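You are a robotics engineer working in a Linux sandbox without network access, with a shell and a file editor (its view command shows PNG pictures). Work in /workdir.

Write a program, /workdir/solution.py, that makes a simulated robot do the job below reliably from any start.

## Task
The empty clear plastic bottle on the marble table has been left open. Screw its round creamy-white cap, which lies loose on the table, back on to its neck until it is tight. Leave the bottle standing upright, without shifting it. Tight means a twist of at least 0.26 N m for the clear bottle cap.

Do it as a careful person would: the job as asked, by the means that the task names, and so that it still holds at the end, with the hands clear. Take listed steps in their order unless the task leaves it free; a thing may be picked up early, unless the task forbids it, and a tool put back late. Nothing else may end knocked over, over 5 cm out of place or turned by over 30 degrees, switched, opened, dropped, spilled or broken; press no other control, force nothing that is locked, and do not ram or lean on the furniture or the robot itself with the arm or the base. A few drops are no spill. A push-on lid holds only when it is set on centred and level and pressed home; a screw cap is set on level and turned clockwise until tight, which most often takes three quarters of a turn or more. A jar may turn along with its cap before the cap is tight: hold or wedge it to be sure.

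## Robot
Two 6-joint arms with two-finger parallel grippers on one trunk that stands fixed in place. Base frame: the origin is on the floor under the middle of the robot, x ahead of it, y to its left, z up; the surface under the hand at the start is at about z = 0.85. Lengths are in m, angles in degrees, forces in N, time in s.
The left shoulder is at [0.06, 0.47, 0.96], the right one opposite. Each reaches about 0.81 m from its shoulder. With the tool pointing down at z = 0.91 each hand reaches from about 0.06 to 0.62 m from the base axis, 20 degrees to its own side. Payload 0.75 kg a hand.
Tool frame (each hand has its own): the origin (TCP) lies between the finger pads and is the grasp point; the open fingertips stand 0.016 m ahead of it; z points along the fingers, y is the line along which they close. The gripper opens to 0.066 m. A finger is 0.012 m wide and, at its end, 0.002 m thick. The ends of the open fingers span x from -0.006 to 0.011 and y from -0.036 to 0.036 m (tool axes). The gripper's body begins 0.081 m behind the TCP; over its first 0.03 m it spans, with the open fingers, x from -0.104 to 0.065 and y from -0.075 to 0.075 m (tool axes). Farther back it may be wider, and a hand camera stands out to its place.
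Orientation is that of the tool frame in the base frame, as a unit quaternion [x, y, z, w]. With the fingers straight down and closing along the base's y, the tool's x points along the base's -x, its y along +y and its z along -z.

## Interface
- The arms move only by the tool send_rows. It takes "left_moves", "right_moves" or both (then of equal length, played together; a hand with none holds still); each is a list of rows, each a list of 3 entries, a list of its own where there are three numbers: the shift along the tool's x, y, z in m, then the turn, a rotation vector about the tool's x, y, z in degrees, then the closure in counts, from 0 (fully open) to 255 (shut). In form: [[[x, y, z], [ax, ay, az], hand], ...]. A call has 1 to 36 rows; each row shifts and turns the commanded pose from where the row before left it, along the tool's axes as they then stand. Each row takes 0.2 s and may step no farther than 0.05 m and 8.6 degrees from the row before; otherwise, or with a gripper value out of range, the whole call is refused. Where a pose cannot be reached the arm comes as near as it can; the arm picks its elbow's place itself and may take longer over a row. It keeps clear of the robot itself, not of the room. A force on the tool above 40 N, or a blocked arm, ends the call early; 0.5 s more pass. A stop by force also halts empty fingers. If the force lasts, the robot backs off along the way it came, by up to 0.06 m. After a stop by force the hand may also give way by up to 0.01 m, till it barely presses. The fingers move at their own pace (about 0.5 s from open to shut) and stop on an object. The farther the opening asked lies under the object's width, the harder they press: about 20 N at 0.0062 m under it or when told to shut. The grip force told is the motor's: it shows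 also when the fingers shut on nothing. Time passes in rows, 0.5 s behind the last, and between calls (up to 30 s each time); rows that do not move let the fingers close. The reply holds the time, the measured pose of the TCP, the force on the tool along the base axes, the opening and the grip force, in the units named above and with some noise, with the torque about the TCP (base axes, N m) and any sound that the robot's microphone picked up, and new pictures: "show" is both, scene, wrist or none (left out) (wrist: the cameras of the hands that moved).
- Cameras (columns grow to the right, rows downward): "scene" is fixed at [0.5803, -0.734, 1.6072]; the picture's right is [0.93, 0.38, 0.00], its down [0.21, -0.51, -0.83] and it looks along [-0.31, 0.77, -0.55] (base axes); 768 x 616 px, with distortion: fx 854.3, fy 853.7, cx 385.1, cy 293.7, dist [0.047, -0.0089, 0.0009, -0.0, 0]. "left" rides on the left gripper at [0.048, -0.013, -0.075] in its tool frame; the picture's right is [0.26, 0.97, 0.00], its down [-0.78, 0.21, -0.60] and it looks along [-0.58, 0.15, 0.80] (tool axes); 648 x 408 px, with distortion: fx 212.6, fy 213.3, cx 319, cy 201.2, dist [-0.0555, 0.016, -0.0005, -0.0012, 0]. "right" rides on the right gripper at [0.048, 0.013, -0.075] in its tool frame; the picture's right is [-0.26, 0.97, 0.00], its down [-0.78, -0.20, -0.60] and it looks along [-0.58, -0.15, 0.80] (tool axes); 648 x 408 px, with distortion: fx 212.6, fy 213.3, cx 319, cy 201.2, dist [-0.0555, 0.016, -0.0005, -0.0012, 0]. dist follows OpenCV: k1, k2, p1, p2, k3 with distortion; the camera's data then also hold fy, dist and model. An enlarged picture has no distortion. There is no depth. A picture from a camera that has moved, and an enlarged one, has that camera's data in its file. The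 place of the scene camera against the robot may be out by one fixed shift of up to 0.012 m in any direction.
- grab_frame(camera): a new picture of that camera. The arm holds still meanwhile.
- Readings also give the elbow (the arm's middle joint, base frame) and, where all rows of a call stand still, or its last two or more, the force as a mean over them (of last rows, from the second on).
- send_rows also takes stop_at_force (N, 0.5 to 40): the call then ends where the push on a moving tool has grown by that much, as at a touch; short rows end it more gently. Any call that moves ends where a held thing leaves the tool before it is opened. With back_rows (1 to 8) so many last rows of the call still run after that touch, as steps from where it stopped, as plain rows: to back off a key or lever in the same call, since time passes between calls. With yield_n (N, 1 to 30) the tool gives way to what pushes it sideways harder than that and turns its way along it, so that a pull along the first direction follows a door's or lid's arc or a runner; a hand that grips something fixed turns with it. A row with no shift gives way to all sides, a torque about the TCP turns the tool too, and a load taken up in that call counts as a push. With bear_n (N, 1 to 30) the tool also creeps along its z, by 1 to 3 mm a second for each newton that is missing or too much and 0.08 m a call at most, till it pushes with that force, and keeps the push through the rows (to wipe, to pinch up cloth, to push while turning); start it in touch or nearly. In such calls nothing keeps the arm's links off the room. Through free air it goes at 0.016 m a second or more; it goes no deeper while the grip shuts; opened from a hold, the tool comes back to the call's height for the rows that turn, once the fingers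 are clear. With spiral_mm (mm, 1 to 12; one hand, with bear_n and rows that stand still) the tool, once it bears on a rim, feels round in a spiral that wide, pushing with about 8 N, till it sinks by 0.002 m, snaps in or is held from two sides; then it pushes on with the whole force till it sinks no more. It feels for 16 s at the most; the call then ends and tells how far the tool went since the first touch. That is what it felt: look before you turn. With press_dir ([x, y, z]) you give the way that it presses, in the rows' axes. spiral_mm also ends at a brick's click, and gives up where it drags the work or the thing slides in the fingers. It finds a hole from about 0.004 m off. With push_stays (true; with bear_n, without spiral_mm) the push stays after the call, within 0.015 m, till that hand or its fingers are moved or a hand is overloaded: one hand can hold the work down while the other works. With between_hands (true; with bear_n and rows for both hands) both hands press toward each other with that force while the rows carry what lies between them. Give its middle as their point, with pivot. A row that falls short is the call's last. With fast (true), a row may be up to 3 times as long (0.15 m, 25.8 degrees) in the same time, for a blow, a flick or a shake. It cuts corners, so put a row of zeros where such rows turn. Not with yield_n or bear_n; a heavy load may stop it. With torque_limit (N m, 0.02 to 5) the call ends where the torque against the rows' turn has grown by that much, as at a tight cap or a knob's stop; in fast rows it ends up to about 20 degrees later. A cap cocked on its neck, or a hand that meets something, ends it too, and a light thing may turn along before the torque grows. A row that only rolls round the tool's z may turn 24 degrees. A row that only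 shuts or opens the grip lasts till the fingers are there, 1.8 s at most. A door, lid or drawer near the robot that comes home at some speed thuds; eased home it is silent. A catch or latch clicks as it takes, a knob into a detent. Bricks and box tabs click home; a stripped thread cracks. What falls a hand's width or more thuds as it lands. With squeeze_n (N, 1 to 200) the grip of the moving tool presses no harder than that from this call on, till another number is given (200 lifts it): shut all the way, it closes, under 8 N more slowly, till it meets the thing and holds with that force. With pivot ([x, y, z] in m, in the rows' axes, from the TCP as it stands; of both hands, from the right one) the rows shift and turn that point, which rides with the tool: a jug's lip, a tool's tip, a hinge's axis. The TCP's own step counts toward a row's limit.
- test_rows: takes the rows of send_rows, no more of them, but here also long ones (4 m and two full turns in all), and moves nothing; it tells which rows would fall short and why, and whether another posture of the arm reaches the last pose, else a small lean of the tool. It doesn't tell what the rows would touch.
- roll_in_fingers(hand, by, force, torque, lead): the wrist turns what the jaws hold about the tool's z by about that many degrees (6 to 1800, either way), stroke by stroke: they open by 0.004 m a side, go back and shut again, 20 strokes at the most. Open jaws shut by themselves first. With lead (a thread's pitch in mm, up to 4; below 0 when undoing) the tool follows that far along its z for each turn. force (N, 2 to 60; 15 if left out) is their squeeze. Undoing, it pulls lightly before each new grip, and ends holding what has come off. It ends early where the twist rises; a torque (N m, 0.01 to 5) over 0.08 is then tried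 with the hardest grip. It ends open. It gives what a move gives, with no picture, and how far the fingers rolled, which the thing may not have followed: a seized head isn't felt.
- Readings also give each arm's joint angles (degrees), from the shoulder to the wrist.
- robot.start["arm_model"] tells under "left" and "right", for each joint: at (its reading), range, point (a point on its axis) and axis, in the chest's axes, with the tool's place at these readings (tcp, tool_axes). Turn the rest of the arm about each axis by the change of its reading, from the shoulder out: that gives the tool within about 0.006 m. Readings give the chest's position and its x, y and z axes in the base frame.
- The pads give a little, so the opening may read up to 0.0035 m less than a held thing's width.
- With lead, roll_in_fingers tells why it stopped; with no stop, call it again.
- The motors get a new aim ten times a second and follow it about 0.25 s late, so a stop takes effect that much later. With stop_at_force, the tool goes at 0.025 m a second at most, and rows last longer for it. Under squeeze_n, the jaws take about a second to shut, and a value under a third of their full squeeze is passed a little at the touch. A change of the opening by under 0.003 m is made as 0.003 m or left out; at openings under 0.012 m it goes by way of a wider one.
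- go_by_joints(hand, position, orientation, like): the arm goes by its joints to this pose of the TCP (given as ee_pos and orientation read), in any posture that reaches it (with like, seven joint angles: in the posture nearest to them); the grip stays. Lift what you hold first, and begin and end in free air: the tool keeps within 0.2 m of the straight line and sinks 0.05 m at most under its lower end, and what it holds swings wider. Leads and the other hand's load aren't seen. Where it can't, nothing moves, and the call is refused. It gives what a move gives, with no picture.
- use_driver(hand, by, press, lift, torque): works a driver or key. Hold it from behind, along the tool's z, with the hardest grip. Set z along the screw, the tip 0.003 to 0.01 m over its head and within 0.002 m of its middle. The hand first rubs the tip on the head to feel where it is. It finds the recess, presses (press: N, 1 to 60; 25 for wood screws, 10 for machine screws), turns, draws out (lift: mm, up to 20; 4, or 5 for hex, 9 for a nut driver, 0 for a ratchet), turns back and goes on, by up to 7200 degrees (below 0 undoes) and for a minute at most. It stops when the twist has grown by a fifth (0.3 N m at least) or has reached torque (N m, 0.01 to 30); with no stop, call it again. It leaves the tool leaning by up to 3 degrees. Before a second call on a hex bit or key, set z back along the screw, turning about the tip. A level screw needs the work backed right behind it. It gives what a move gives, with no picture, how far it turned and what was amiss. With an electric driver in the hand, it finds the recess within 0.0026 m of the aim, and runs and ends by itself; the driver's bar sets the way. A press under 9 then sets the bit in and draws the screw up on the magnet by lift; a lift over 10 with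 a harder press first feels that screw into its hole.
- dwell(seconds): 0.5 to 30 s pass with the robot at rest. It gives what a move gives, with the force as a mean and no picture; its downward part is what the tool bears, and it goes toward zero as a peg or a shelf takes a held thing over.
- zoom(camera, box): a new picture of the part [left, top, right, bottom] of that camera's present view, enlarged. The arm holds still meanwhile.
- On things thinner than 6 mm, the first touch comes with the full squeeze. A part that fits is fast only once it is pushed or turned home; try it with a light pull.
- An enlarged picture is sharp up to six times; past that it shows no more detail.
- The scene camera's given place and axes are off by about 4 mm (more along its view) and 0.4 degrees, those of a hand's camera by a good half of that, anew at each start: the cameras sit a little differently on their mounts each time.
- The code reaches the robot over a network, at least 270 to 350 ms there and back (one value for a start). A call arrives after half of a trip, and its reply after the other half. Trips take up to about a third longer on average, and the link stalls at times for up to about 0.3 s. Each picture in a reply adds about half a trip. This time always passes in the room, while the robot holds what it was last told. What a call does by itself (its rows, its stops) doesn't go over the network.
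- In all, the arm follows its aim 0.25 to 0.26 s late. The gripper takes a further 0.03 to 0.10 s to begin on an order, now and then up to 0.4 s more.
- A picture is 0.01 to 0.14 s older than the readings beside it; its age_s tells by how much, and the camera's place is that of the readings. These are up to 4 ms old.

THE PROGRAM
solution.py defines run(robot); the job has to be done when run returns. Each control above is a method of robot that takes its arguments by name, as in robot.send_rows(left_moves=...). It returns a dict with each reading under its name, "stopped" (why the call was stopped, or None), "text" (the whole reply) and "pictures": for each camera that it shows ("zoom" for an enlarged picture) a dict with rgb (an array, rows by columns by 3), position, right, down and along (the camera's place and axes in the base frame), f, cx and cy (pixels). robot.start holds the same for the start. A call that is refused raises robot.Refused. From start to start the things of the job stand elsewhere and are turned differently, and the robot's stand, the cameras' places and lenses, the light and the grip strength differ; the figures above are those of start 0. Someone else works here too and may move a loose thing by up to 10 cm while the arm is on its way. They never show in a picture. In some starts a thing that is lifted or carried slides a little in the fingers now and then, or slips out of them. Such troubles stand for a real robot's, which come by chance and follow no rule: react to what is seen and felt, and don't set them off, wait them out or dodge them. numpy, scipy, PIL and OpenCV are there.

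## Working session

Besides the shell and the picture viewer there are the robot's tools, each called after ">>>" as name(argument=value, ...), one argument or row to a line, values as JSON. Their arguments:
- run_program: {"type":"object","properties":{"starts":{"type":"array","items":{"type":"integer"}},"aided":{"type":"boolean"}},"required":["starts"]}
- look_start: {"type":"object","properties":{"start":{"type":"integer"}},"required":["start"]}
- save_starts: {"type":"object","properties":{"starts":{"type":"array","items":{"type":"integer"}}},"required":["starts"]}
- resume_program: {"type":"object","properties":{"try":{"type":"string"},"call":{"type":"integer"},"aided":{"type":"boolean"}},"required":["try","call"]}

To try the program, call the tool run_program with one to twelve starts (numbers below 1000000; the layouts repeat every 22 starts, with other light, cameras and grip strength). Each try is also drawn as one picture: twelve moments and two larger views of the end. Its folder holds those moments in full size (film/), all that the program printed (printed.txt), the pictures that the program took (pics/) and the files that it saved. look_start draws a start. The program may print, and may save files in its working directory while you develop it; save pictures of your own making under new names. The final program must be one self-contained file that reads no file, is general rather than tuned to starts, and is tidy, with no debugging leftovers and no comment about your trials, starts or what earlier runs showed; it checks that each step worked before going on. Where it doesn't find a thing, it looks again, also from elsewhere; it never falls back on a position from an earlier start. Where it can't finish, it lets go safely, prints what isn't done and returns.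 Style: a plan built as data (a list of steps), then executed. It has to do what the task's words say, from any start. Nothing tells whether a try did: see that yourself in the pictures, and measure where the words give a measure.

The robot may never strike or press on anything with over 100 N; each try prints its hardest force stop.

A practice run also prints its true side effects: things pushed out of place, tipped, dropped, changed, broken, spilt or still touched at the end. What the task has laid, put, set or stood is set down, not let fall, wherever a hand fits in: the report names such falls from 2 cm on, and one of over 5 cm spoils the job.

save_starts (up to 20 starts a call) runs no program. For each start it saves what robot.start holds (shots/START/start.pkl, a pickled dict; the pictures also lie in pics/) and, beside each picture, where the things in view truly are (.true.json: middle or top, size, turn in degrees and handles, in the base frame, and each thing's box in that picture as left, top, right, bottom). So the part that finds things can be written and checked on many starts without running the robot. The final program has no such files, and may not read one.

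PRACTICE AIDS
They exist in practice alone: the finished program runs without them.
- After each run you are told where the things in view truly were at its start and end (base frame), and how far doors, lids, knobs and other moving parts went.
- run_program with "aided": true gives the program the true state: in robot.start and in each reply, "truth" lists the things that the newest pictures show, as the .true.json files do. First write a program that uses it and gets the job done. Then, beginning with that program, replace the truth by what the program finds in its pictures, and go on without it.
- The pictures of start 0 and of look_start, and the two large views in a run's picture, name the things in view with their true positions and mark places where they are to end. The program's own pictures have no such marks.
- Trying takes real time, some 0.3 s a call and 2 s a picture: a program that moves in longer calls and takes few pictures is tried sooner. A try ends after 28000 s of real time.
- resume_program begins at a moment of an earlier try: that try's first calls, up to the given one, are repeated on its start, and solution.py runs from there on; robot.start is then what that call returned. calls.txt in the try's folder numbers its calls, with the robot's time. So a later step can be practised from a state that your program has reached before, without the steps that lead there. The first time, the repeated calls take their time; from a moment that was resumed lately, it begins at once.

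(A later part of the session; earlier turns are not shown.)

```bash
cd /workdir; cat src/p5*.py
```

```text
# ---------------------------------------------------------------- the job

THREAD = 270      # the turn from seated to tight, roughly
TWIST = 0.36      # N m beyond free running; tight is 0.26
NOD = 4           # how far the holder is tipped down to press the bottle on to the table
SHOULDER = 0.053  # the bottle's width where it is held
AWKWARD = 60      # the planner's cost from which it may pay to move the cap first
SEARCH_CENTRES = [(0.36, 0.0), (0.56, 0.0), (0.3, 0.24), (0.3, -0.24), (0.52, 0.24), (0.52, -0.24)]
HOLDER_ENTRY, HOLDER_WAY = (0.19, 0.2), [(0.075, 0.105), (0.035, 0.1), (0.0, 0.1)]  # standoff and height


class Job:
    def __init__(self, robot):
        self.link = Link(robot)
        self.arms = [Arm(self.link, side) for side in ('left', 'right')]
        self.scene, self.table = Camera(self.link, 'scene'), TableMap()
        self.worker, self.holder = self.arms
        self.bottle = None          # where its foot is
        self.cap = None             # its pose when last seen out of the fingers
        self.carried = None         # its pose in the tool frame, while it is carried
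        self.rest = None            # the pose in which a carried cap can be set down
        self.moved = False          # whether the cap has been taken to a better place, or that was tried
        self.turned = 0.0           # how far it has been turned on the neck
        self.offset = np.zeros(3)   # the holder's true place less the one it reads
        self.hold = None            # where the holder reads the bottle's foot to be
        self.stroke = None          # lean, and first and last heading, of a stroke of the screwing
        self.neck_level = None      # the working hand's levelling over the neck

    def planner(self):
        return Planner(self.arms, self.bottle, self.table.clutter(self.cap))

    def nearer_arm(self, point):
        return min(self.arms, key=lambda arm: length(arm.shoulder - point))

    def work_with(self, arm):
        self.worker, self.holder = self.arms if arm is self.arms[0] else self.arms[::-1]
        self.offset = np.zeros(3)

    # Looking

    def confirm(self, camera, frame, thing, guess, doubt=None):
        """Fit a thing in an enlarged picture of where it is thought to be. Gives the fit or None."""
        doubt = doubt or camera.doubt
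        picture = camera.close_up(frame, guess.at(thing.middle), thing.size + 2 * doubt[0])
        fit = fit_near(picture, thing, guess, doubt, tries=6)
        DBG.fit(picture, thing, fit, camera.name)  #DBG
        return fit if fit.score > thing.sure and thing.plausible(picture, fit) else None

    def search(self, camera, thing, centre, reach=0.13):
        """Look for a thing on the table round a centre. Gives the fit or None."""
        frame = camera.frame()
        self.table.add(frame)
        if not frame.shows(centre + np.vstack([np.zeros(3), np.eye(3), -np.eye(3)]) * reach / 2).any():
            return None
        picture = camera.close_up(frame, centre + thing.middle * UP, reach + thing.size)
        fits = [refine(picture, thing, pose, camera.doubt, 1.0)
                for pose in likely_poses(picture, thing, centre, reach, most=10)]
        DBG('search', thing.name, camera.name, centre, [(round(f.score, 2), round(tilt_of(f.axis))) for f in sorted(fits, key=lambda f: -f.score)][:6])  #DBG
        tried = []
        for fit in best_first(fits):
            if fit.score < 0.6 * thing.sure or len(tried) == 4:
                break
            if all(length(fit.foot - other.foot) > 0.004 or fit.axis @ other.axis < 0.9 for other in tried):
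                tried.append(fit)
                if found := self.confirm(camera, frame, thing, fit):
                    return found
        return None

    def find(self, thing, last):
        """How a thing rests on the table: by the fixed camera, or else by a hand's camera from above."""
        centres = [np.array([x, y, TABLE]) for x, y in SEARCH_CENTRES]
        if last is not None:
            centres = [np.r_[last[:2], TABLE], *sorted(centres, key=lambda c: length(c - last))]
        for centre in centres:
            if fit := self.search(self.scene, thing, centre):
                place, ray = fit.settled().ground(), fit.foot - self.scene.frame().eye
                place = place + ray * (TABLE - place[2]) / ray[2]
                unmoved = last is not None and length(place - last) < 0.03  # a hand's close look was more exact
                return resting(last if unmoved else place, fit.settled().axis)
        for centre in centres:
            arm = self.nearer_arm(centre)
            self.travel(arm, *arm.pointing_at(centre + 0.27 * UP - 0.13 * direction(arm.heading(centre))))
            fit = self.search(arm.camera, thing, centre)
            self.park(arm)
            if fit:
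                return resting(np.r_[fit.settled().ground()[:2], TABLE], fit.settled().axis)
        raise Failed(f'the {thing.name} is nowhere to be seen')

    def level_by(self, bottle):
        """Level the working hand by a fit of the upright bottle, and note where that is."""
        tcp, correction = self.worker.pose()[0], upright(bottle.axis)
        self.worker.level = correction @ self.worker.level
        self.bottle = tcp + correction @ (bottle.foot - tcp)

    def view_bottle(self, doubt, hidden=None):
        """Look at the bottle from above, past the carried cap if that is `hidden`."""
        camera, guess = self.worker.camera, Fit(self.bottle, UP)
        picture = camera.close_up(camera.frame(), guess.at(BOTTLE.middle), BOTTLE.size + 2 * doubt[0])
        if hidden is not None:
            picture.hide(hidden.points(CAP_BODY))
        guesses = [guess, *likely_poses(picture, NEAR_BOTTLE, self.bottle, reach=0.045, most=1)]
        fit = best_first(fit_near(picture, NEAR_BOTTLE, guess, doubt, tries=5) for guess in guesses)[0]
        DBG.fit(picture, BOTTLE, fit, 'view')  #DBG
        if fit.score < NEAR_BOTTLE.sure or length((fit.at(MOUTH) - self.bottle) * FLAT) > 0.016:
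            raise Failed('the bottle is not where it was', resume='clear the view')
        self.level_by(fit)

    def view_holder(self, doubt):
        """See how far the holder truly stands from where it reads, against the bottle; this also levels it."""
        arm, (position, axes), bottle = self.worker, self.holder.pose(), self.bottle
        guess, opening = position + self.offset, self.holder.read('width')
        fingers = guess + np.vstack([finger_points(opening, side, (0, 10, 20, 35)) for side in (1, -1)]) @ axes.T
        pictures, feet = [], []
        for pose in self.planner().views(arm, fingers, guess + OPEN_HAND @ axes.T):
            self.travel(arm, *pose)
            self.view_bottle((0.003, 0.003, 1.0))
            picture = arm.camera.close_up(arm.camera.frame(), guess, 0.05 + doubt)
            picture.eye, picture.contrast = picture.eye + bottle - self.bottle, 0.4
            pictures.append(picture)
            feet.append(self.bottle)
            if len(pictures) > 1:
                seen, seen_axes, scores = fit_fingers(pictures, guess, axes, opening, doubt)
                DBG.fingers(pictures, seen, seen_axes, opening, scores, position, axes)  #DBG
                if np.sort(scores)[-2] > (0.4 if len(pictures) < 4 else 0.25):
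                    self.bottle = np.mean(feet, 0)
                    self.holder.level = seen_axes @ axes.T @ self.holder.level
                    self.offset = seen + self.bottle - bottle - position
                    self.hold = self.bottle - self.offset
                    return
        raise Failed('the holding hand is not to be seen beside the bottle')

    def sight_cap(self):
        """See from the working hand where the cap lies. Gives how far that is from where it was thought to be."""
        arm, before = self.worker, self.cap
        self.travel(arm, *arm.pointing_at(before.ground() + 0.03 * UP, 0.17))
        fit = self.search(arm.camera, CAP, before.ground(), reach=0.045)
        if not fit or fit.settled().axis @ before.axis < 0.9:
            raise Failed('the cap is not where it was', resume='clear the view')
        self.cap = fit.settled()
        return self.cap.ground() - before.ground()

    def view_cap(self, doubt):
        """Look at the cap on the table from close by, and note where it is."""
        camera = self.worker.camera
        fit = self.confirm(camera, camera.frame(), NEAR_CAP, self.cap, doubt)
        if not fit:
            raise Failed('the cap is not where it was')
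        self.cap = fit.settled()

    def view_seated_cap(self):
        """See the cap level on the neck, and note where it is."""
        camera = self.worker.camera
        for doubt in (0.005, 0.01):
            fit = self.confirm(camera, camera.frame(), NEAR_CAP, self.cap, (doubt, doubt, 2.0))
            if fit and tilt_of(fit.axis) < 8:
                self.cap = fit.settled()
                return
        raise Failed('the cap is not to be seen level on the upright bottle')

    def note_carried(self, cap, rest):
        position, axes = self.worker.pose()
        self.carried, self.rest = Fit(axes.T @ (cap.foot - position), axes.T @ cap.axis), rest

    def view_carried(self):
        """See how the cap lies in the fingers. Gives its pose in the base frame."""
        arm = self.worker
        self.check_grip()
        position, axes = arm.pose()
        guess, frame = Fit(position + axes @ self.carried.foot, axes @ self.carried.axis), arm.camera.frame()
        fit = (self.confirm(arm.camera, frame, NEAR_CAP, guess, (0.002, 0.002, 3.0))
               or self.confirm(arm.camera, frame, NEAR_CAP, guess, (0.005, 0.005, 8.0)) or guess)
        self.note_carried(fit, self.rest)
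        DBG('carried', self.carried.at(0.008), np.degrees(np.arcsin(self.carried.axis[:2])))  #DBG
        return fit

    def view_neck(self):
        """See the neck under the carried cap. Gives the way from the middle of the mouth to that of the cap's rim."""
        cap, camera, guess = self.view_carried(), self.worker.camera, Fit(self.bottle, UP)
        picture = camera.close_up(camera.frame(), guess.at(NECK.middle), NECK.size)
        picture.hide(cap.points(CAP_BODY))
        fit = fit_near(picture, NECK, guess, (0.003, 0.001, 0.5), tries=8)
        DBG.fit(picture, NECK, fit, 'neck')  #DBG
        if fit.score < NECK.sure:
            raise Failed('the neck is not to be seen under the cap')
        self.bottle = fit.at(CAP_SEAT) - CAP_SEAT * UP
        miss = cap.at(CAP_MIDDLE) - self.bottle - (MOUTH + CAP_MIDDLE) * UP
        DBG.truth(f'miss {(miss * 1000).round(1)} piv {np.degrees(np.arcsin(self.carried.axis[0])):.0f} ')  #DBG
        return miss

    def has_cap(self):
        return self.worker.closure == 255 and abs(self.worker.read('width') - CAP_WIDTH) < 0.003

    def check_grip(self):
        if not self.has_cap():
            raise Failed('the cap is not in the fingers', resume='clear the view')

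    # Moving about

    def rise(self, arm, height=0.2):
        position, axes = arm.pose()
        if position[2] < TABLE + height - 0.01:
            arm.slide(*arm.nearest(np.r_[position[:2], TABLE + height], axes))

    def travel(self, arm, position, axes):
        """Swing a hand to a pose: by a higher way with the cap, or near the bottle or the other arm."""
        other, = (a for a in self.arms if a is not arm)
        things = [other.body(other.joints()) + self.offset * (other is self.holder)]
        obstacles = cKDTree(np.vstack(things + ([] if self.bottle is None else [self.bottle + BOTTLE_SKIN])))
        for height in (0.18, 0.23, 0.27) if self.carried and arm is self.worker else (0, 0.16, 0.19, 0.23, 0.27):
            start, end = (arm.nearest(np.r_[p[:2], max(p[2], TABLE + height)], a) if height else (p, a)
                          for p, a in (arm.pose(), (position, axes)))
            way = np.linspace(arm.posture(*start) if height else arm.joints(), arm.posture(*end), 16)
            gaps = [gap(obstacles, arm.body(joints)) for joints in way]
            if min(gaps) > min(0.026, 0.8 * gaps[0], 0.8 * gaps[-1]):
                break
        DBG('travel', arm.side, height, np.round([gaps[0], min(gaps), gaps[-1]], 3))  #DBG
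        if height:
            self.rise(arm, height)
        arm.swing(*end)
        if end[0][2] > position[2]:
            arm.slide(position, axes)

    def park(self, arm):
        """Take a hand that is in free air up and out to its own side."""
        self.rise(arm)
        self.travel(arm, *arm.pointing_at(np.array([0.24, 0.6 * arm.shoulder[1], TABLE + 0.27])))

    def over(self, position, axes):
        """The pose from which the working hand comes down to one on the table."""
        return self.worker.nearest(position + 0.15 * UP - 0.05 * axes[:, 2] * FLAT, axes)

    def holder_way(self):
        """The holder's way in. It starts by the motors' readings, so that the arm always comes in one posture."""
        position, axes = hold_pose(self.holder, self.bottle, *HOLDER_ENTRY)
        return [(position, self.holder.level @ axes)] + [hold_pose(self.holder, self.hold, *stage) for stage in HOLDER_WAY]

    def has_bottle(self):
        """Whether the holder presses on the shoulder, and so low on it that the cap cannot come down on the fingers."""
        return self.link.pressing and CAP_WIDTH + 0.003 < self.holder.read('width') < OPEN - 0.004

    def grip_bottle(self):
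        """Shut the holder, which is astride the bottle, and press down: else its fingers creep up the slope."""
        holder, lower = self.holder, 0.0
        for _ in range(3):
            self.open_holder()
            holder.go(*hold_pose(holder, self.hold - lower * UP), step=0.005, across=0.0015, along=0.003, angle=1.2)
            DBG.truth('before grip')  #DBG
            holder.grip(SHUT, squeeze=5)
            DBG.truth(f'light grip {holder.read("width")}')  #DBG
            self.link.pressing = True
            holder.nod(NOD)
            width = holder.grip(SHUT, squeeze=20)
            DBG.truth(f'pressed {holder.read("width")} {holder.pose()[0]} {holder.read("contact_force")}')  #DBG
            if self.has_bottle():
                return
            lower += np.clip(0.75 * (SHOULDER - width), -0.003, 0.005)
        raise Failed('the fingers did not get the bottle by its shoulder')

    def open_holder(self):
        """Open and stop pressing, both at once."""
        if self.link.pressing:
            self.holder.closure, self.link.pressing = 0, False
            self.holder.nod(-NOD)
            DBG.truth(f'holder open {self.holder.pose()[0]} {self.holder.read("width")}')  #DBG
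        elif self.holder.closure:
            self.holder.grip(OPEN)
            DBG.truth(f'holder open {self.holder.pose()[0]} {self.holder.read("width")}')  #DBG

    def release_bottle(self):
        """If the holder is at the bottle: open it and back it out along its fingers."""
        holder = self.holder
        position, axes = holder.pose()
        if tilt_of(-axes[:, 2]) > 75 and position[2] < TABLE + 0.14:
< truncated lines 274-334 >
..._down())
        DBG.truth('drawn')  #DBG
        arm.slide(*arm.nearest(arm.pose()[0] + 0.03 * UP, axes), step=0.01)

    def pass_cap(self, rest):
        """Pass an upended cap to the other hand, which so gets it from the top and can set it down at `rest`."""
        giver, taker, side = self.worker, self.holder, np.sign(self.worker.shoulder[1])
        lean = 90 + np.degrees(np.arctan2(self.carried.axis[0], self.carried.axis[2])) / 2
        giving, taking = hand_axes(-90 * side, lean), hand_axes(90 * side, lean, roll=90 * side)
        position, ahead = MEETING - giving @ self.carried.at(CAP_MIDDLE), taking[:, 2]
        self.park(giver)
        self.travel(giver, position + 0.08 * ahead * FLAT, giving)
        self.travel(taker, MEETING - 0.09 * ahead, taking)
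        giver.slide(position, giving)
        try:
            offered, camera = self.view_carried(), taker.camera
            picture = camera.close_up(camera.frame(), offered.foot, TILE / 2 + CAP.size)
            cap = best_first(refine(picture, CAP, pose, camera.doubt, 1.0) for pose in matches(picture, CAP, offered))[0]
            for distance in (0.045, 0.02, 0.003):
                guess = Fit(cap.at(CAP_HEIGHT) - CAP_HEIGHT * offered.axis, offered.axis)
                cap = self.confirm(camera, camera.frame(), NEAR_CAP, guess, (0.003, 0.004, 3.0))
                if not cap:
                    raise Failed('the cap is not to be seen in the other hand')
                taker.go(cap.at(CAP_MIDDLE) - taking @ PINCH - distance * ahead, taking, step=0.012, across=0.002, angle=2.0)
            DBG.truth('before take')  #DBG
            if abs(taker.grip(SHUT) - CAP_WIDTH) > 0.003:
                raise Failed('the other hand did not get the cap')
            self.work_with(taker)
            self.note_carried(cap, rest)
        finally:
            self.holder.grip(OPEN)
            position, axes = self.holder.pose()
            self.holder.slide(position - 0.09 * axes[:, 2], axes)
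            DBG.truth('passed')  #DBG
        self.park(giver)

    def move_cap(self, move):
        """Bring the cap to a better place or lie."""
        self.work_with(move.arm)
        start = self.cap.ground()
        if min(length(place - self.bottle) for place in (start, move.result.ground())) < 0.14:
            self.survey_bottle()
        error = self.sight_cap()
        if move.kind == 'drag':
            return self.drag_cap(move.grasp, move.result.ground() - start)
        self.take_cap(move.grasp)
        result = Fit(move.result.foot + error, move.result.axis)
        rest = pinch_pose(result, move.setting.heading, move.setting.lean)
        if move.kind == 'pass':
            self.pass_cap(rest)
        self.cap, self.rest = result, rest
        self.put_cap_down()

    def carry_lean(self):
        return np.degrees(np.arctan2(-self.carried.axis[0], -self.carried.axis[2]))

    def carry_pose(self, foot):
        """The pose that holds the carried cap level at a place."""
        for more in range(0, 40, 2):
            axes = hand_axes(self.worker.heading(self.bottle), self.carry_lean() + more)
            position = foot + CAP_MIDDLE * UP - axes @ self.carried.at(CAP_MIDDLE)
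            if self.worker.reaches(position, axes):
                break
        return position, axes

    def take_seated_cap(self, heading, lean):
        """Come down round the cap on the neck and shut the fingers."""
        arm, before = self.worker, self.cap.foot
        arm.slide(*screw_pose(before + 0.016 * UP, heading, lean))
        self.view_seated_cap()
        if self.turned:  # the holder keeps the bottle between its fingers, but along them it may slide
            ahead = self.holder.pose()[1][:, 2] * FLAT
            self.hold = self.hold + ahead * (ahead @ (self.cap.foot - before))
        arm.go(*screw_pose(self.cap.foot, heading, lean), step=0.008, across=0.001, along=0.0015, angle=1.0)
        DBG.truth('before regrip')  #DBG
        arm.grip(SHUT)
        if not self.has_cap():
            raise Failed('the fingers did not get the cap on the neck')

    def turn_seated_cap(self, free):
        """Make one stroke; `free` gathers the torques of free running. Gives whether it met the full twist."""
        arm, (lean, first, last) = self.worker, self.stroke
        self.take_seated_cap(first, lean)
        left, twists, tight = first - last, [0.0], False
        while left > 3 and not tight and self.link.pressing and self.has_cap():
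            if free and (self.turned > THREAD - 45 or abs(twists[-1]) > 0.12):
                angle, torque = arm.twist(4, screw_point(lean))
            else:
                angle, torque = arm.twist(min(left, 24), screw_point(lean), torque_limit=0.25)
                free.append(torque)
            left, self.turned = left - max(angle, 2), self.turned + angle
            twists.append(torque - np.clip(np.median(free), 0, 0.2))
            tight = np.mean(twists[-2:]) > TWIST or twists[-1] > TWIST + 0.12
            DBG.truth(f'turned {self.turned:.0f} torque {torque:.2f} twist {twists[-1]:.2f} holder {self.holder.read("wrist_torque")[2]} w{self.holder.read("width")}')  #DBG
        self.leave_seated_cap()
        return tight

    def leave_seated_cap(self):
        arm = self.worker
        arm.grip(AJAR)
        position, axes = arm.pose()
        arm.slide(*arm.nearest(position + 0.016 * UP, axes))

    # The steps

    def clear_view(self):
        self.put_cap_down()
        self.rise(self.worker)
        self.release_bottle()
        for arm in (self.worker, self.holder):
            self.park(arm)

    def find_things(self):
        self.bottle = self.find(BOTTLE, self.bottle).foot
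        self.cap = self.find(CAP, self.cap and self.cap.ground())

    def choose_hands(self):
        """Give the cap to the hand that has it easier; if it lies badly for both, move it first."""
        for _ in range(5):
            planner = self.planner()
            cost, arm = planner.worker(self.cap)
            DBG('hands', cost, arm and arm.side, self.cap.ground(), self.cap.axis)  #DBG
            if arm and (self.moved or cost < AWKWARD):
                return self.work_with(arm)
            move = planner.move(self.cap) if any(planner.strokes.values()) else None
            if arm and (move is None or move.cost > cost):
                return self.work_with(arm)
            if move is None:
                break
            self.moved = True
            DBG('move', move.cost, move.kind, move.arm.side, move.grasp, move.setting, move.result.ground(), move.result.axis)  #DBG
            self.move_cap(move)
            self.clear_view()
            self.find_things()
        self.work_with(self.nearer_arm(self.bottle))
        self.survey_bottle()  # the next try goes by this more exact place
        raise Failed('as the things stand, the hands cannot both hold the bottle and bring the cap')

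    def survey_bottle(self):
        arm = self.worker
        self.travel(arm, *arm.pointing_at(self.bottle, 0.21))
        fit = self.search(arm.camera, NEAR_BOTTLE, self.bottle, reach=0.045)
        if not fit:
            raise Failed('the bottle is not where it was')
        self.level_by(fit)
        self.travel(arm, *arm.pointing_at(self.bottle, 0.17))
        self.view_bottle((0.003, 0.003, 1.0))

    def measure_neck(self):
        """Find the neck against the hand's roll axis: views from two sides cancel the camera's own error."""
        arm, rows, places, levels = self.worker, [], [], []
        for roll in roll_range(arm):
            self.travel(arm, *arm.pointing_at(self.bottle + 0.04 * UP, 0.11, roll))
            self.view_bottle((0.003, 0.002, 1.0))
            rows.append(np.c_[np.eye(3), -arm.pose()[1][:, :2]])
            places.append(self.bottle)
            levels.append(arm.level)
        solution = np.linalg.lstsq(np.vstack(rows), np.concatenate(places), rcond=None)[0]
        self.bottle = solution[:3]
        arm.camera.shift[:2] += solution[3:]
        DBG('neck', solution, turn_vector(levels[0]), turn_vector(levels[1]))  #DBG
        arm.level = self.neck_level = Rotation.from_matrix(np.array(levels)).mean().as_matrix()

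    def line_up_holder(self):
        """Bring the holder up to the bottle by sight, note its way there, and take it out of the way again."""
        holder, self.hold = self.holder, self.bottle
        holder.level = np.eye(3)
        self.travel(holder, *self.holder_way()[0])
        holder.slide(*self.holder_way()[1])
        self.view_holder(0.01)
        holder.go(*self.holder_way()[2], step=0.012, across=0.002, along=0.004, angle=1.5)
        self.view_holder(0.003)
        for pose in self.holder_way()[1::-1]:
            holder.slide(*pose)
        self.park(holder)

    def pick_cap(self):
        self.put_cap_down()
        self.rise(self.worker, 0.15)
        self.sight_cap()
        planner = self.planner()
        grasp, self.stroke = planner.fetch(self.worker, self.cap), planner.strokes[self.worker]
        DBG('grasp', grasp and np.round([grasp.cost, grasp.heading, grasp.lean], 1), round(self.worker.heading(self.cap.foot)))  #DBG
        if not grasp:
            raise Failed(f'the {self.worker.side} hand cannot get at the cap', resume='clear the view')
        self.take_cap(grasp)

    def carry_cap(self):
        self.travel(self.worker, *self.carry_pose(lookout(self.worker, self.bottle, self.carry_lean())))
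        DBG.truth('over')  #DBG
        self.view_bottle((0.004, 0.004, 1.5), hidden=self.view_carried())

    def hold_bottle(self):
        holder, (far, near, close, astride) = self.holder, self.holder_way()
        self.travel(holder, *far)
        holder.slide(*near)
        holder.go(*close, step=0.012, across=0.002, along=0.004, angle=1.5)
        self.view_bottle((0.004, 0.004, 1.5), hidden=self.view_carried())
        holder.go(*astride, step=0.01, across=0.002, along=0.003, angle=1.5)
        self.grip_bottle()

    def set_cap_on(self):
        """Centre the cap over the mouth by sight and lower it; where it stays on the rim, feel for the way on."""
        arm = self.worker
        self.view_bottle((0.004, 0.004, 1.5), hidden=self.view_carried())
        for _ in range(5):
            if not self.has_bottle():
                self.grip_bottle()
            position, axes = self.carry_pose(self.bottle + (MOUTH + 0.004) * UP)
            for _ in range(4):
                arm.go(position, axes, step=0.01)
                miss = self.view_neck()
                position = arm.pose()[0] - miss + 0.004 * UP
                if length(miss[:2]) < 0.0012:
                    break
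            arm.slide(position - 0.009 * UP, axes, step=0.002)
            DBG('down')  #DBG
            miss = self.view_neck()
            if miss[2] < -0.003:
                arm.press(seconds=2.4)
            elif length(miss[:2]) < 0.0035:
                DBG('spiral')  #DBG
                arm.press(seconds=2, spiral_mm=3)
            if self.view_neck()[2] < CAP_SEAT - MOUTH + 0.003:
                position, axes = arm.pose()
                self.cap, self.carried, self.turned = Fit(position + axes @ self.carried.foot, UP), None, 0.0
                DBG.truth('released')  #DBG
                return
            arm.slide(position + 0.005 * UP, axes, step=0.005)
        raise Failed('the cap does not go over the neck')

    def screw_cap(self):
        """Turn stroke by stroke. A thread may bind under one grip, so the next one has to find it tight as well."""
        free, was_tight = [], False
        self.leave_seated_cap()
        self.worker.level = self.neck_level
        DBG('stroke', *self.stroke)  #DBG
        for _ in range(12):
            if not self.has_bottle():
                self.grip_bottle()
            before = self.turned
            tight = self.turn_seated_cap(free)
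            if tight and was_tight and self.turned - before < 20:
                if self.turned < THREAD - 50:
                    raise Failed('the cap jams before it is home')
                return
            was_tight = tight
        raise Failed('the cap does not get tight')

    def let_go(self):
        arm = self.worker
        arm.grip(OPEN)
        position, axes = arm.pose()
        arm.slide(*arm.nearest(position - 0.04 * axes[:, 2], axes))
        DBG.truth('worker up')  #DBG
        self.release_bottle()
        DBG.truth('holder out')  #DBG

    def withdraw(self):
        self.clear_view()
        DBG.truth('end')  #DBG

    def stand_down(self):
        """Let go of everything and take the hands away, as far as that can be done."""
        for action in (self.put_cap_down, lambda: self.rise(self.worker), self.release_bottle, self.clear_view):
            with suppress(Failed):
                action()


# ---------------------------------------------------------------- the plan

@dataclass(frozen=True)
class Step:
    name: str
    action: Callable
    resume: str  # the step to go on from if this one fails


PLAN = [
    Step('clear the view', Job.clear_view, resume='clear the view'),
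    Step('find the bottle and the cap', Job.find_things, resume='clear the view'),
    Step('choose the hands', Job.choose_hands, resume='clear the view'),
    Step('look the bottle over', Job.survey_bottle, resume='clear the view'),
    Step('measure the neck', Job.measure_neck, resume='clear the view'),
    Step('line up the holding hand', Job.line_up_holder, resume='clear the view'),
    Step('pick up the cap', Job.pick_cap, resume='pick up the cap'),
    Step('carry the cap to the bottle', Job.carry_cap, resume='clear the view'),
    Step('hold the bottle', Job.hold_bottle, resume='clear the view'),
    Step('set the cap on the neck', Job.set_cap_on, resume='clear the view'),
    Step('screw the cap tight', Job.screw_cap, resume='screw the cap tight'),
    Step('let go', Job.let_go, resume='let go'),
    Step('check the result', Job.view_seated_cap, resume='check the result'),
    Step('withdraw the hands', Job.withdraw, resume='withdraw the hands'),
]

FAILURES_PER_STEP, FAILURES_IN_ALL = 5, 14


def run(robot):
    job, names = Job(robot), [step.name for step in PLAN]
    index, failures = 0, Counter()
    while index < len(PLAN):
        step = PLAN[index]
        DBG('==', step.name, job.link.readings['time_s'])  #DBG
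        try:
            step.action(job)
            DBG.keep(job, f'k{index}')  #DBG
            index += 1
        except Failed as failure:
            print(f'Could not {step.name}: {failure}.')
            DBG('FAILED', failure); DBG.truth('')  #DBG
            failures[step.name] += 1
            if failures[step.name] == FAILURES_PER_STEP or sum(failures.values()) == FAILURES_IN_ALL:
                job.stand_down()
                print(f'Not done: {", ".join(names[index:])}.')
                return
            index = names.index(failure.resume or step.resume)
    print('The cap is tight on the upright bottle.')
```

```bash
cd /workdir; sed -n 270,338p src/p5.py; cat src/x1.py src/x5.py src/hook.py
```

```text
        """If the holder is at the bottle: open it and back it out along its fingers."""
        holder = self.holder
        position, axes = holder.pose()
        if tilt_of(-axes[:, 2]) > 75 and position[2] < TABLE + 0.14:
            self.open_holder()
            position, axes = position + 0.01 * UP, holder.pose()[1]
            holder.go(position, axes, across=0.004, along=0.006, angle=3.0)
            DBG.truth(f'holder up {holder.pose()[0]} {holder.read("contact_force")}')  #DBG
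            holder.slide(position - 0.07 * axes[:, 2] + 0.01 * UP, axes, step=0.012)
            holder.slide(position - 0.14 * axes[:, 2] + 0.07 * UP, axes)

    # Handling the cap

    def take_cap(self, grasp):
        """Come down on the cap by sight, pinch it and lift it."""
        arm = self.worker
        position, axes = pinch_pose(self.cap, grasp.heading, grasp.lean)
        self.travel(arm, *self.over(position, axes))
        for distance, doubt in ((0.04, (0.005, 0.005, 2.5)), (0.018, (0.002, 0.002, 2.0))):
            arm.slide(*arm.nearest(position - distance * (axes[:, 2] - 0.3 * UP), axes))
            self.view_cap(doubt)
            position, axes = pinch_pose(self.cap, grasp.heading, grasp.lean)
        arm.go(position, axes, step=0.008, across=0.0015, along=0.003, angle=1.5)
        arm.press(seconds=1.6)
        DBG.truth('before pick')  #DBG
        arm.grip(SHUT)
        DBG.truth(f'picked {arm.read("width")} {arm.read("grip_force")}')  #DBG
        self.check_grip()
        position, axes = arm.pose()
        self.note_carried(self.cap, rest=(position, axes))
        arm.slide(*arm.nearest(position + 0.03 * UP, axes))
        DBG.truth('lifted')  #DBG
        self.view_carried()

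    def put_cap_down(self):
        """Empty the working hand: a cap that it carries is set down on the table."""
        arm = self.worker
        if self.carried and self.has_cap():
            position, axes = self.rest
            self.travel(arm, *self.over(position, axes))
            arm.slide(*arm.nearest(position + 0.025 * UP, axes))
            arm.go(position + 0.012 * UP, axes, step=0.008, across=0.004, along=0.004, angle=2.0)
            arm.press(seconds=3)
            DBG.truth('set down')  #DBG
            arm.grip(OPEN)
            DBG.truth('opened')  #DBG
            arm.slide(*arm.nearest(arm.pose()[0] + 0.04 * UP, axes), step=0.01)
            DBG.truth('off')  #DBG
        elif arm.closure:
            arm.grip(OPEN)
        self.carried = None

    def drag_cap(self, grasp, way):
        """Set the shut fingers on the cap and draw it along."""
        arm = self.worker
        arm.grip(SHUT, squeeze=10)
        position, axes = drag_pose(self.cap, self.bottle, grasp)
        self.travel(arm, *self.over(position, axes))
        arm.slide(*arm.nearest(position - 0.04 * axes[:, 2], axes))
        self.view_cap((0.005, 0.005, 2.5))
        position, axes = drag_pose(self.cap, self.bottle, grasp)
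        arm.go(position + 0.006 * UP, axes, step=0.008, across=0.003, along=0.003, angle=2.0)
        arm.press(seconds=2.4)
        DBG.truth('on top')  #DBG
        arm.slide(arm.pose()[0] + way, axes, step=0.005, **arm.lightly_down())
        DBG.truth('drawn')  #DBG
        arm.slide(*arm.nearest(arm.pose()[0] + 0.03 * UP, axes), step=0.01)

    def pass_cap(self, rest):
_run=run
def run(robot):
    try: _run(robot)
    finally: DBG.save()
_run=run
TARGETS={(0.412,-0.172):(0.415,-0.226),(0.354,-0.072):(0.425,-0.102),(0.372,0.06):(0.4497,0.0899),(0.402,-0.127):(0.4528,-0.0762),
         (0.425,-0.131):(0.4376,-0.071),(0.357,0.051):(0.42,0.0825),(0.395,0.004):(0.419,-0.056),(0.365,0.073):(0.4286,0.1302)}
def run(robot):
    job=Job(robot)
    try:
        b0=[o for o in robot.start['truth'] if o['name']=='clear bottle'][0]['centre'][:2]
        to=np.r_[TARGETS[min(TARGETS,key=lambda k:length(np.array(k)-b0))],TABLE]
        for k in range(4):
            try:
                job.clear_view(); job.find_things(); job.work_with(job.nearer_arm((to+job.bottle)/2)); job.survey_bottle(); job.measure_neck(); break
            except Failed as e: DBG('prelude',e)
        arm=job.worker; b=job.bottle.copy(); to=to+b-np.r_[DBG.T['clear bottle']['centre'][:2],TABLE]
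        far=max((b,to),key=lambda p:length(p-arm.shoulder)); A=arm.pointing_at(far+.13*UP)[1]
        p=b+0.10*UP; arm.slide(p+.03*UP,A); arm.go(p,A,step=.01,across=.002); arm.grip(SHUT,15)
        arm.slide(p+.025*UP,A); p=to+0.10*UP; arm.slide(p+.025*UP,A,step=.015); arm.go(p+.004*UP,A,step=.005,across=.002); arm.press(2); arm.grip(OPEN); arm.slide(*arm.nearest(p+.05*UP,A))
        job.clear_view(); DBG.truth('prepared')
        robot.start={**job.link.readings}
        _run(robot)
    finally: DBG.save()
import pickle as _pk, time as _time
np.set_printoptions(precision=4, suppress=True, linewidth=220)
class _Dbg:
    def __init__(s): s.f=open('log.txt','w'); s.log=[]; s.T={}; s.link=None; s.fits=[]; s.base=0
    def __call__(s,*a): print(f'[{s.base+len(s.log)-1}]',*a,file=s.f,flush=True)
    def rec(s,name,kw,r):
        for o in r.get('truth',[]) or []:
            if 'clear' in o['name']: s.T[o['name']]=o
        keep={k:v for k,v in r.items() if k not in('truth',)}
        s.log.append(dict(name=name,kw=kw,reply=keep,truth=dict(s.T),state={k:v for k,v in s.link.readings.items() if k not in('text','truth','arm_model','pictures')}))
        ex=[l for l in r['text'].split('\n') if not l.startswith(('left_','right_','chest','time')) and 'joints allow' not in l and 'f, cx' not in l and l!='taken' and 'stopped in' not in l and 'stops so far' not in l]
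        if ex or r['stopped']: s('  #',name,r['stopped'],ex)
    def tr(s):
        return ' '.join(f"{k[-3:]}{o['centre']} y{o['yaw']} t{o['tilt']}" for k,o in sorted(s.T.items()))
    def truth(s,msg): s('T',msg,s.tr())
    def fit(s,p,thing,fit,tag):
        o=s.T.get('clear bottle' if thing.name=='bottle' else 'clear bottle cap'); e=''
        if o: e=((fit.at(0.056 if thing.name=='bottle' else 0.008)-o['centre'])*1000).round(1)
        s('fit',thing.name,tag,round(fit.score,2),fit.foot,np.degrees(fit.axis[:2]).round(1),e)
        F=facing(fit.foot,fit.axis,p.eye); s.fits.append((len(s.log)-1,f'{thing.name} {fit.score:.2f}',p.pixel(fit.foot+thing.edges(F@(p.eye-fit.foot))[:,:3]@F),dict(eye=p.eye,axes=p.axes,foot=fit.foot,axis=fit.axis)))
    def fingers(s,ps,a,A,w,sc,p,R):
        s('fingers',round(float(np.sort(sc)[-2]),2),sc.round(2),(R.T@(a-p)*1000).round(1),turn_vector(R.T@A).round(1))
        for q in ps:
            i=[k for k,e in enumerate(s.log) if any(d is q.data for d in (e['reply'].get('pictures') or {}).values())][0]
            s.fits.append((i,f'fingers {sc[ps.index(q)]:.2f}',q.pixel(a+finger_edges(A.T@(q.eye-a),w)[:,:3]@A.T),dict(eye=q.eye,axes=q.axes,p=a,R=A,w=w)))
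    def save(s):
        for e in s.log:
            for d in (e['reply'].get('pictures') or {}).values():
                if 'rgb' in d: d['jpg']=cv2.imencode('.jpg',d.pop('rgb'),[cv2.IMWRITE_JPEG_QUALITY,97])[1]
        _pk.dump(s.log,open('log.pkl','wb')); _pk.dump(s.fits,open('fits.pkl','wb'))
    def keep(s,job,name):
        d=dict(job={k:v for k,v in job.__dict__.items() if k not in('link','arms','scene','worker','holder','table')},bare=job.table.bare,worker=job.worker.side,T=s.T,call=s.base+len(s.log)-1,readings={k:v for k,v in job.link.readings.items() if k!='pictures'},
               arms=[({k:v for k,v in a.__dict__.items() if k not in('link','camera')},a.camera.shift) for a in job.arms])
        d['job']={k:(('Fit',v.foot,v.axis) if isinstance(v,Fit) else v) for k,v in d['job'].items()}
        _pk.dump(d,open(name+'.pkl','wb')); s('KEEP',name)
    def restore(s,robot,path=None):
        if path is None:
            import glob
            def miss(p):
                r=_pk.load(open(p,'rb'))['readings']; return sum(np.abs(np.array(r[k])-robot.start[k]).sum() for k in('left_joint angles','right_joint angles','time_s'))
            path=min([p for p in glob.glob('/workdir/runs/*/k*.pkl') if p.split('/')[3]>'032'],key=miss); print(path,miss(path))
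        d=_pk.load(open(path,'rb')); job=Job(robot); s.base=d['call']; s.T={**d['T'],**s.T}; job.link.readings={**d['readings'],**job.link.readings}
        job.__dict__.update({k:(Fit(*v[1:]) if isinstance(v,tuple) and v and isinstance(v[0],str) else v) for k,v in d['job'].items()})
        for a,(x,sh) in zip(job.arms,d['arms']): a.__dict__.update(x); a.camera.shift=sh
        job.table.bare=d['bare']
        job.worker,job.holder=job.arms if d['worker']=='left' else job.arms[::-1]
        return job
DBG=_Dbg()
_init,_call=Link.__init__,Link.call
def _i(s,robot): _init(s,robot); DBG.link=s; DBG.rec('start',{},{**robot.start,'pictures':{}})
def _c(s,control,**kw): r=_call(s,control,**kw); DBG.rec(control,kw,r); return r
Link.__init__,Link.call=_i,_c
```

```bash
cd /workdir; cat src/p3.py
```

```text
# ---------------------------------------------------------------- the robot

class Link:
    """The robot, with its newest readings."""

    def __init__(self, robot):
        self.robot, self.readings = robot, dict(robot.start)
        self.pressing = False  # whether a hand at rest still presses; a stop of either hand ends that

    def call(self, control, **arguments):
        try:
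            reply = getattr(self.robot, control)(**arguments)
        except self.robot.Refused as refusal:
            raise Failed(f'the robot refused: {refusal}') from refusal
        self.readings.update(reply)
        self.pressing = self.pressing and not reply.get('stopped')
        return reply


class Camera:
    """The fixed camera."""
    doubt = (0.003, 0.002, 0.2)

    def __init__(self, link, name):
        self.link, self.name = link, name

    def place(self, eye, axes):
        return eye, axes

    def take(self, control, **arguments):
        data, = self.link.call(control, camera=self.name, **arguments)['pictures'].values()
        axes = Rotation.from_matrix(np.array([data['right'], data['down'], data['along']])).as_matrix()
        return Picture(data, *self.place(np.array(data['position'], float), axes))

    def frame(self):
        return self.take('grab_frame')

    def close_up(self, frame, point, radius):
        """An enlarged picture of the ball round a point; `frame` is this camera's whole view."""
        size = np.array(frame.grey.shape[::-1])
        rim = frame.pixel(point + radius * np.vstack([frame.axes[:2], -frame.axes[:2]]))
        half = size * np.clip((np.ptp(rim, axis=0) / size).max(), 1 / 6, 0.98) / 2
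        middle = np.clip((rim.min(0) + rim.max(0)) / 2, half, size - half)
        return self.take('zoom', box=[int(v) for v in (*(middle - half), *(middle + half))])


class HandCamera(Camera):
    """A hand's camera; `shift` is where it truly sits against its given place, in the tool frame."""
    doubt = (0.004, 0.006, 2.5)

    def __init__(self, arm):
        super().__init__(arm.link, arm.side)
        self.arm, self.shift = arm, np.zeros(3)

    def place(self, eye, axes):
        tcp, tool = self.arm.pose()
        return tcp + self.arm.level @ (eye - tcp) + tool @ self.shift, axes @ self.arm.level.T

    @cached_property
    def window(self):
        """A picture in the tool frame whose mask leaves out its border and the open fingers."""
        frame, (tcp, tool) = self.frame(), self.arm.pose()
        window = Picture(frame.data, tool.T @ (frame.eye - tcp), frame.axes @ tool)
        cv2.rectangle(window.mask, (0, 0), window.mask.shape[::-1], 0, 30)
        for side in (1, -1):
            window.hide(finger_points(OPEN, side, (0, 55, 70)))
        return window

    def would_see(self, points, position, axes):
        """Which of some points would be in view with the open hand at a pose."""
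        pixels = self.window.pixel((points - position) @ axes)
        return cv2.remap(self.window.mask, pixels[None], None, cv2.INTER_NEAREST)[0]


class Arm:
    """One arm. Orientations are true ones: `level` turns what the motors read into them."""
    JOINTS = [0, 1, 3, 4, 5, 6]
    SLACK = np.array([0.05, 0.8, 0.4, 0.1, 0.15, 0.1])  # half the play that friction leaves a joint
    SAG = np.array([0, -0.4, 0, 0, -0.1, 0])            # its aim less its angle, in the middle of the play
    NIMBLE = [0, 3, 4, 5]                               # the joints with little play
    WRIST, REACH = 0.2, 0.59                            # TCP to wrist, and wrist to shoulder at most

    def __init__(self, link, side):
        self.link, self.side = link, side
        model, chest = link.readings['arm_model'][side], np.array(link.readings['chest position'])
        self.home_joints = np.array(model['at'])[self.JOINTS]
        self.joint_axes = unit(np.array(model['axis'])[self.JOINTS])
        self.joint_points = np.array(model['point'])[self.JOINTS] + chest
        self.limits = np.array(model['range'])[self.JOINTS]
        self.home = np.array(model['tcp']) + chest, Rotation.from_matrix(np.array(model['tool_axes']).T).as_matrix()
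        self.shoulder = self.joint_points[1]
        self.level = np.eye(3)
        self.camera = HandCamera(self)
        self.closure = 0
        self.aim = self.joints()  # the joint angles from which the next rows are reckoned

    def read(self, name):
        return np.array(self.link.readings[f'{self.side}_{name}'])

    def pose(self):
        return self.read('ee_pos'), self.level @ Rotation.from_quat(self.read('orientation')).as_matrix()

    def heading(self, point):
        return bearing(point - self.shoulder)

    # Kinematics

    def forward(self, joints):
        """Position, orientation and Jacobian (per radian) of the tool, and where the joints are."""
        rotation, shift, axes, points = np.eye(3), np.zeros(3), [], []
        for axis, point, step in zip(self.joint_axes, self.joint_points,
                                     turn(self.joint_axes * (joints - self.home_joints)[:, None])):
            axes.append(rotation @ axis)
            points.append(rotation @ point + shift)
            shift = shift + rotation @ (point - step @ point)
            rotation = rotation @ step
        position = rotation @ self.home[0] + shift
        jacobian = np.vstack([np.cross(axes, position - np.array(points)).T, np.transpose(axes)])
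        return position, self.level @ rotation @ self.home[1], jacobian, points

    def inverse(self, position, axes, joints):
        """The joint angles near the given ones for a pose, or None."""
        weight = np.array([1, 1, 1, 0.2, 0.2, 0.2])
        for _ in range(60):
            at, facing_now, jacobian, _ = self.forward(joints)
            error = weight * np.r_[position - at, np.radians(self.level.T @ turn_vector(axes @ facing_now.T))]
            if length(error) < 2e-5:
                return joints
            jacobian = weight[:, None] * jacobian
            step = np.degrees(np.linalg.solve(jacobian.T @ jacobian + 1e-5 * np.eye(6), jacobian.T @ error))
            joints = joints + step / max(1, np.abs(step).max() / 15)
        return None

    def joints(self):
        read = self.read('joint angles')[self.JOINTS]
        exact = self.inverse(*self.pose(), read)
        return read if exact is None else exact

    def reaches(self, position, axes):
        return length(position - self.WRIST * (self.level.T @ axes)[:, 2] - self.shoulder) < self.REACH

    def posture_for(self, position, axes, margin=10):
        """Joint angles for a pose, with the elbow up and a margin to their ends, or None."""
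        swivel = self.home_joints[0] + self.joint_axes[0, 2] * (self.heading(position) - self.heading(self.home[0]))
        for pitch in (80, -45):
            joints = self.inverse(position, axes, np.array([swivel, 15, 85, 0, pitch, 0.0]))
            if joints is None or abs(wrap(joints[3])) > 80:
                continue
            joints = wrap(joints)
            if joints[4] < 0 and abs(joints[3]) > 25:  # a forearm rolled right over keeps the wrist bent the usual way
                joints = wrap(joints * [1, 1, 1, 1, -1, 1] + [0, 0, 0, 180, 0, 180])
            if np.minimum(joints - self.limits[:, 0], self.limits[:, 1] - joints).min() > margin:
                return joints
        return None

    def posture(self, position, axes):
        joints = self.posture_for(position, axes, margin=0)
        if joints is None:
            raise Failed(f'the {self.side} hand cannot reach {np.round(position, 2)}')
        return joints

    def pointing_at(self, point, distance=0.0, roll=0.0):
        """The steepest pose within reach in which the hand points at a point from a distance."""
        for lean in range(0, 80, 2):
            axes = hand_axes(self.heading(point), lean, roll)
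            if self.reaches(point - distance * axes[:, 2], axes):
                break
        return point - distance * axes[:, 2], axes

    def nearest(self, position, axes):
        """The pose, drawn towards the shoulder as far as the reach asks, or the wrist of a hand that points back."""
        inward = unit((self.shoulder - position) * FLAT)
        for distance in np.arange(0, 0.3, 0.005):
            drawn = position + distance * inward
            if self.reaches(drawn, axes) and (axes[:, 2] @ inward < 0.1 or self.posture_for(drawn, axes, 4) is not None):
                break
        return drawn, axes

    def body(self, joints):
        """Points that fill the hand and the forearm in a posture."""
        position, axes, _, points = self.forward(joints)
        forearm = np.linspace(position - self.WRIST * axes[:, 2], points[2], 12)
        rods = [forearm + offset for offset in 0.035 * np.vstack([np.eye(3), -np.eye(3)])]
        return np.vstack([position + OPEN_HAND @ axes.T, *rods])

    # Motion

    def send(self, aims, **options):
        """Run the joints through a list of aims. Gives the last reply."""
        poses = [self.forward(aim)[:2] for aim in [self.aim, *aims]]
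        rows = [[(old.T @ (to - at)).tolist(), turn_vector(old.T @ new).tolist(), self.closure]
                for (at, old), (to, new) in zip(poses, poses[1:])]
        before = self.joints()
        for first in range(0, len(rows), 36):
            reply = self.link.call('send_rows', **{f'{self.side}_moves': rows[first:first + 36]}, **options)
            if reply['stopped'] or 'out of reach' in reply['text']:
                self.aim = self.joints()
                return reply
        now = self.joints()
        play = np.where(np.abs(now - before) > 0.2, np.sign(now - before) * self.SLACK,
                        np.clip(aims[-1] - now - self.SAG, -1.5 * self.SLACK, 1.5 * self.SLACK))
        self.aim = now + self.SAG + (0 if 'bear_n' in options else play)
        return reply

    def drive(self, aims, step, **options):
        """Move along aims, in rows no longer than step."""
        path = [self.aim]
        for aim in aims:
            start, count = path[-1], 1
            while True:
                piece = np.linspace(start, aim, count + 1)
                poses = [self.forward(joints) for joints in piece]
                if all(length(a[0] - b[0]) < step and length(turn_vector(a[1].T @ b[1])) < 8.4
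                       for a, b in zip(poses, poses[1:])):
                    break
                count += 1 + count // 4
            path.extend(piece[1:])
        reply = self.send(path[1:] + path[-1:], **options)
        if reply['stopped']:
            raise Failed(f'the {self.side} hand was stopped on its way')

    def aim_for(self, joints):
        return joints + self.SAG + self.SLACK * np.clip((joints - self.joints()) / 0.1, -1, 1)

    def swing(self, position, axes, step=0.04):
        """Go to a pose by the joints."""
        joints = self.posture(position, axes)
        if joints[4] * self.aim[4] > 0:
            return self.drive([self.aim_for(joints)], step)
        # The wrist bends through straight on the way, which rows of poses cannot describe.
        reply = self.link.call('go_by_joints', hand=self.side, position=position.tolist(), like=np.insert(joints, 2, 0).tolist(),
                               orientation=Rotation.from_matrix(self.level.T @ axes).as_quat().tolist())
        DBG('by joints', joints, self.joints(), reply['time_s'])  #DBG
        if reply['stopped']:
            self.aim = self.joints()
            raise Failed(f'the {self.side} hand was stopped on its way')
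        self.aim = joints

    def slide(self, position, axes, step=0.025, **options):
        """Go to a pose in a straight line."""
        start, old = self.pose()
        first = joints = self.joints()
        rotation = turn_vector(old.T @ axes)
        count = int(max(length(position - start) / 0.02, length(rotation) / 8)) + 1
        path = []
        for share in np.arange(1, count + 1) / count:
            joints = self.inverse(start + share * (position - start), old @ turn(share * rotation), joints)
            if joints is None:
                raise Failed(f'the {self.side} hand cannot reach {np.round(position, 2)}')
            path.append(joints)
        self.drive([b + self.SAG + self.SLACK * np.clip((b - a) / 0.1, -1, 1)
                    for a, b in zip([first, *path], path)], step, **options)

    def settle(self, position, axes, across=0.0008, along=0.002, angle=0.7):
        """Work off what friction has left of a move, with the nimble joints alone where they will do."""
        for _ in range(8):
            at, now = self.pose()
            weight = np.zeros((6, 6))
            weight[:3, :3] = now.T / np.array([across, across, along])[:, None]
            weight[3:, 3:] = np.eye(3) / np.radians(angle)
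            error = weight @ np.r_[position - at, np.radians(self.level.T @ turn_vector(axes @ now.T))]
            DBG('settle', self.side, (now.T @ (position - at) * 1000).round(1), turn_vector(now.T @ axes).round(1))  #DBG
            if length(error[:3]) < 1 and length(error[3:]) < 1.2:
                return
            joints = self.joints()
            jacobian = weight @ self.forward(joints)[2]
            step = np.zeros(6)
            step[self.NIMBLE] = np.linalg.lstsq(jacobian[:, self.NIMBLE], error, rcond=None)[0]
            if length(jacobian @ step - error) > 0.9:
                step = np.linalg.solve(jacobian.T @ jacobian + 10 * np.eye(6), jacobian.T @ error)
            step, lag = np.degrees(step), self.aim - joints
            lead = np.where(step > 0, np.maximum(lag, self.SAG + self.SLACK), np.minimum(lag, self.SAG - self.SLACK))
            self.drive([joints + np.where(np.abs(step) > 0.03, step + lead, self.SAG)], 0.02)

    def go(self, position, axes, step=0.025, **tolerances):
        self.slide(position, axes, step)
        self.settle(position, axes, **tolerances)

    def lightly_down(self):
        """The options of a move that bears down lightly."""
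        return dict(bear_n=4, press_dir=(self.pose()[1].T @ -UP).tolist())

    def press(self, seconds, **options):
        self.send([self.aim] * round(seconds / 0.2), **self.lightly_down(), **options)

    def turn_about(self, pivot, rotation, **options):
        """Turn about a point of the tool, by a rotation vector in its axes."""
        count, still = int(np.ceil(length(rotation) / 8)), [0, 0, 0]
        rows = [[still, (rotation / count).tolist(), self.closure]] * count + [[still, still, self.closure]] * 2
        self.link.call('send_rows', **{f'{self.side}_moves': rows}, pivot=pivot.tolist(), **options)
        self.aim = self.joints() + self.SAG

    def twist(self, angle, pivot, **options):
        """Turn clockwise about the vertical through a point of the tool, bearing down. Gives angle and torque."""
        before = self.pose()[1]
        down = before.T @ -UP
        self.turn_about(pivot, angle * down, **self.lightly_down(), **options)
        axes = self.pose()[1]
        return -turn_vector(axes @ before.T)[2], -(self.level @ self.read('wrist_torque')) @ axes[:, 2] / down[2]

    def nod(self, angle):
        """Tip a level hand down about a point behind the wrist: all joints then press together, like a spring."""
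        self.turn_about(np.array([0, 0, -2 * self.WRIST]), np.array([0, angle, 0]))

    def grip(self, opening, squeeze=40):
        """Open or shut the fingers where the hand is. Gives the opening they came to."""
        self.closure = int(round(255 * (1 - opening / OPEN)))
        self.send([self.joints() + self.SAG], squeeze_n=squeeze)
        return float(self.read('width'))
```

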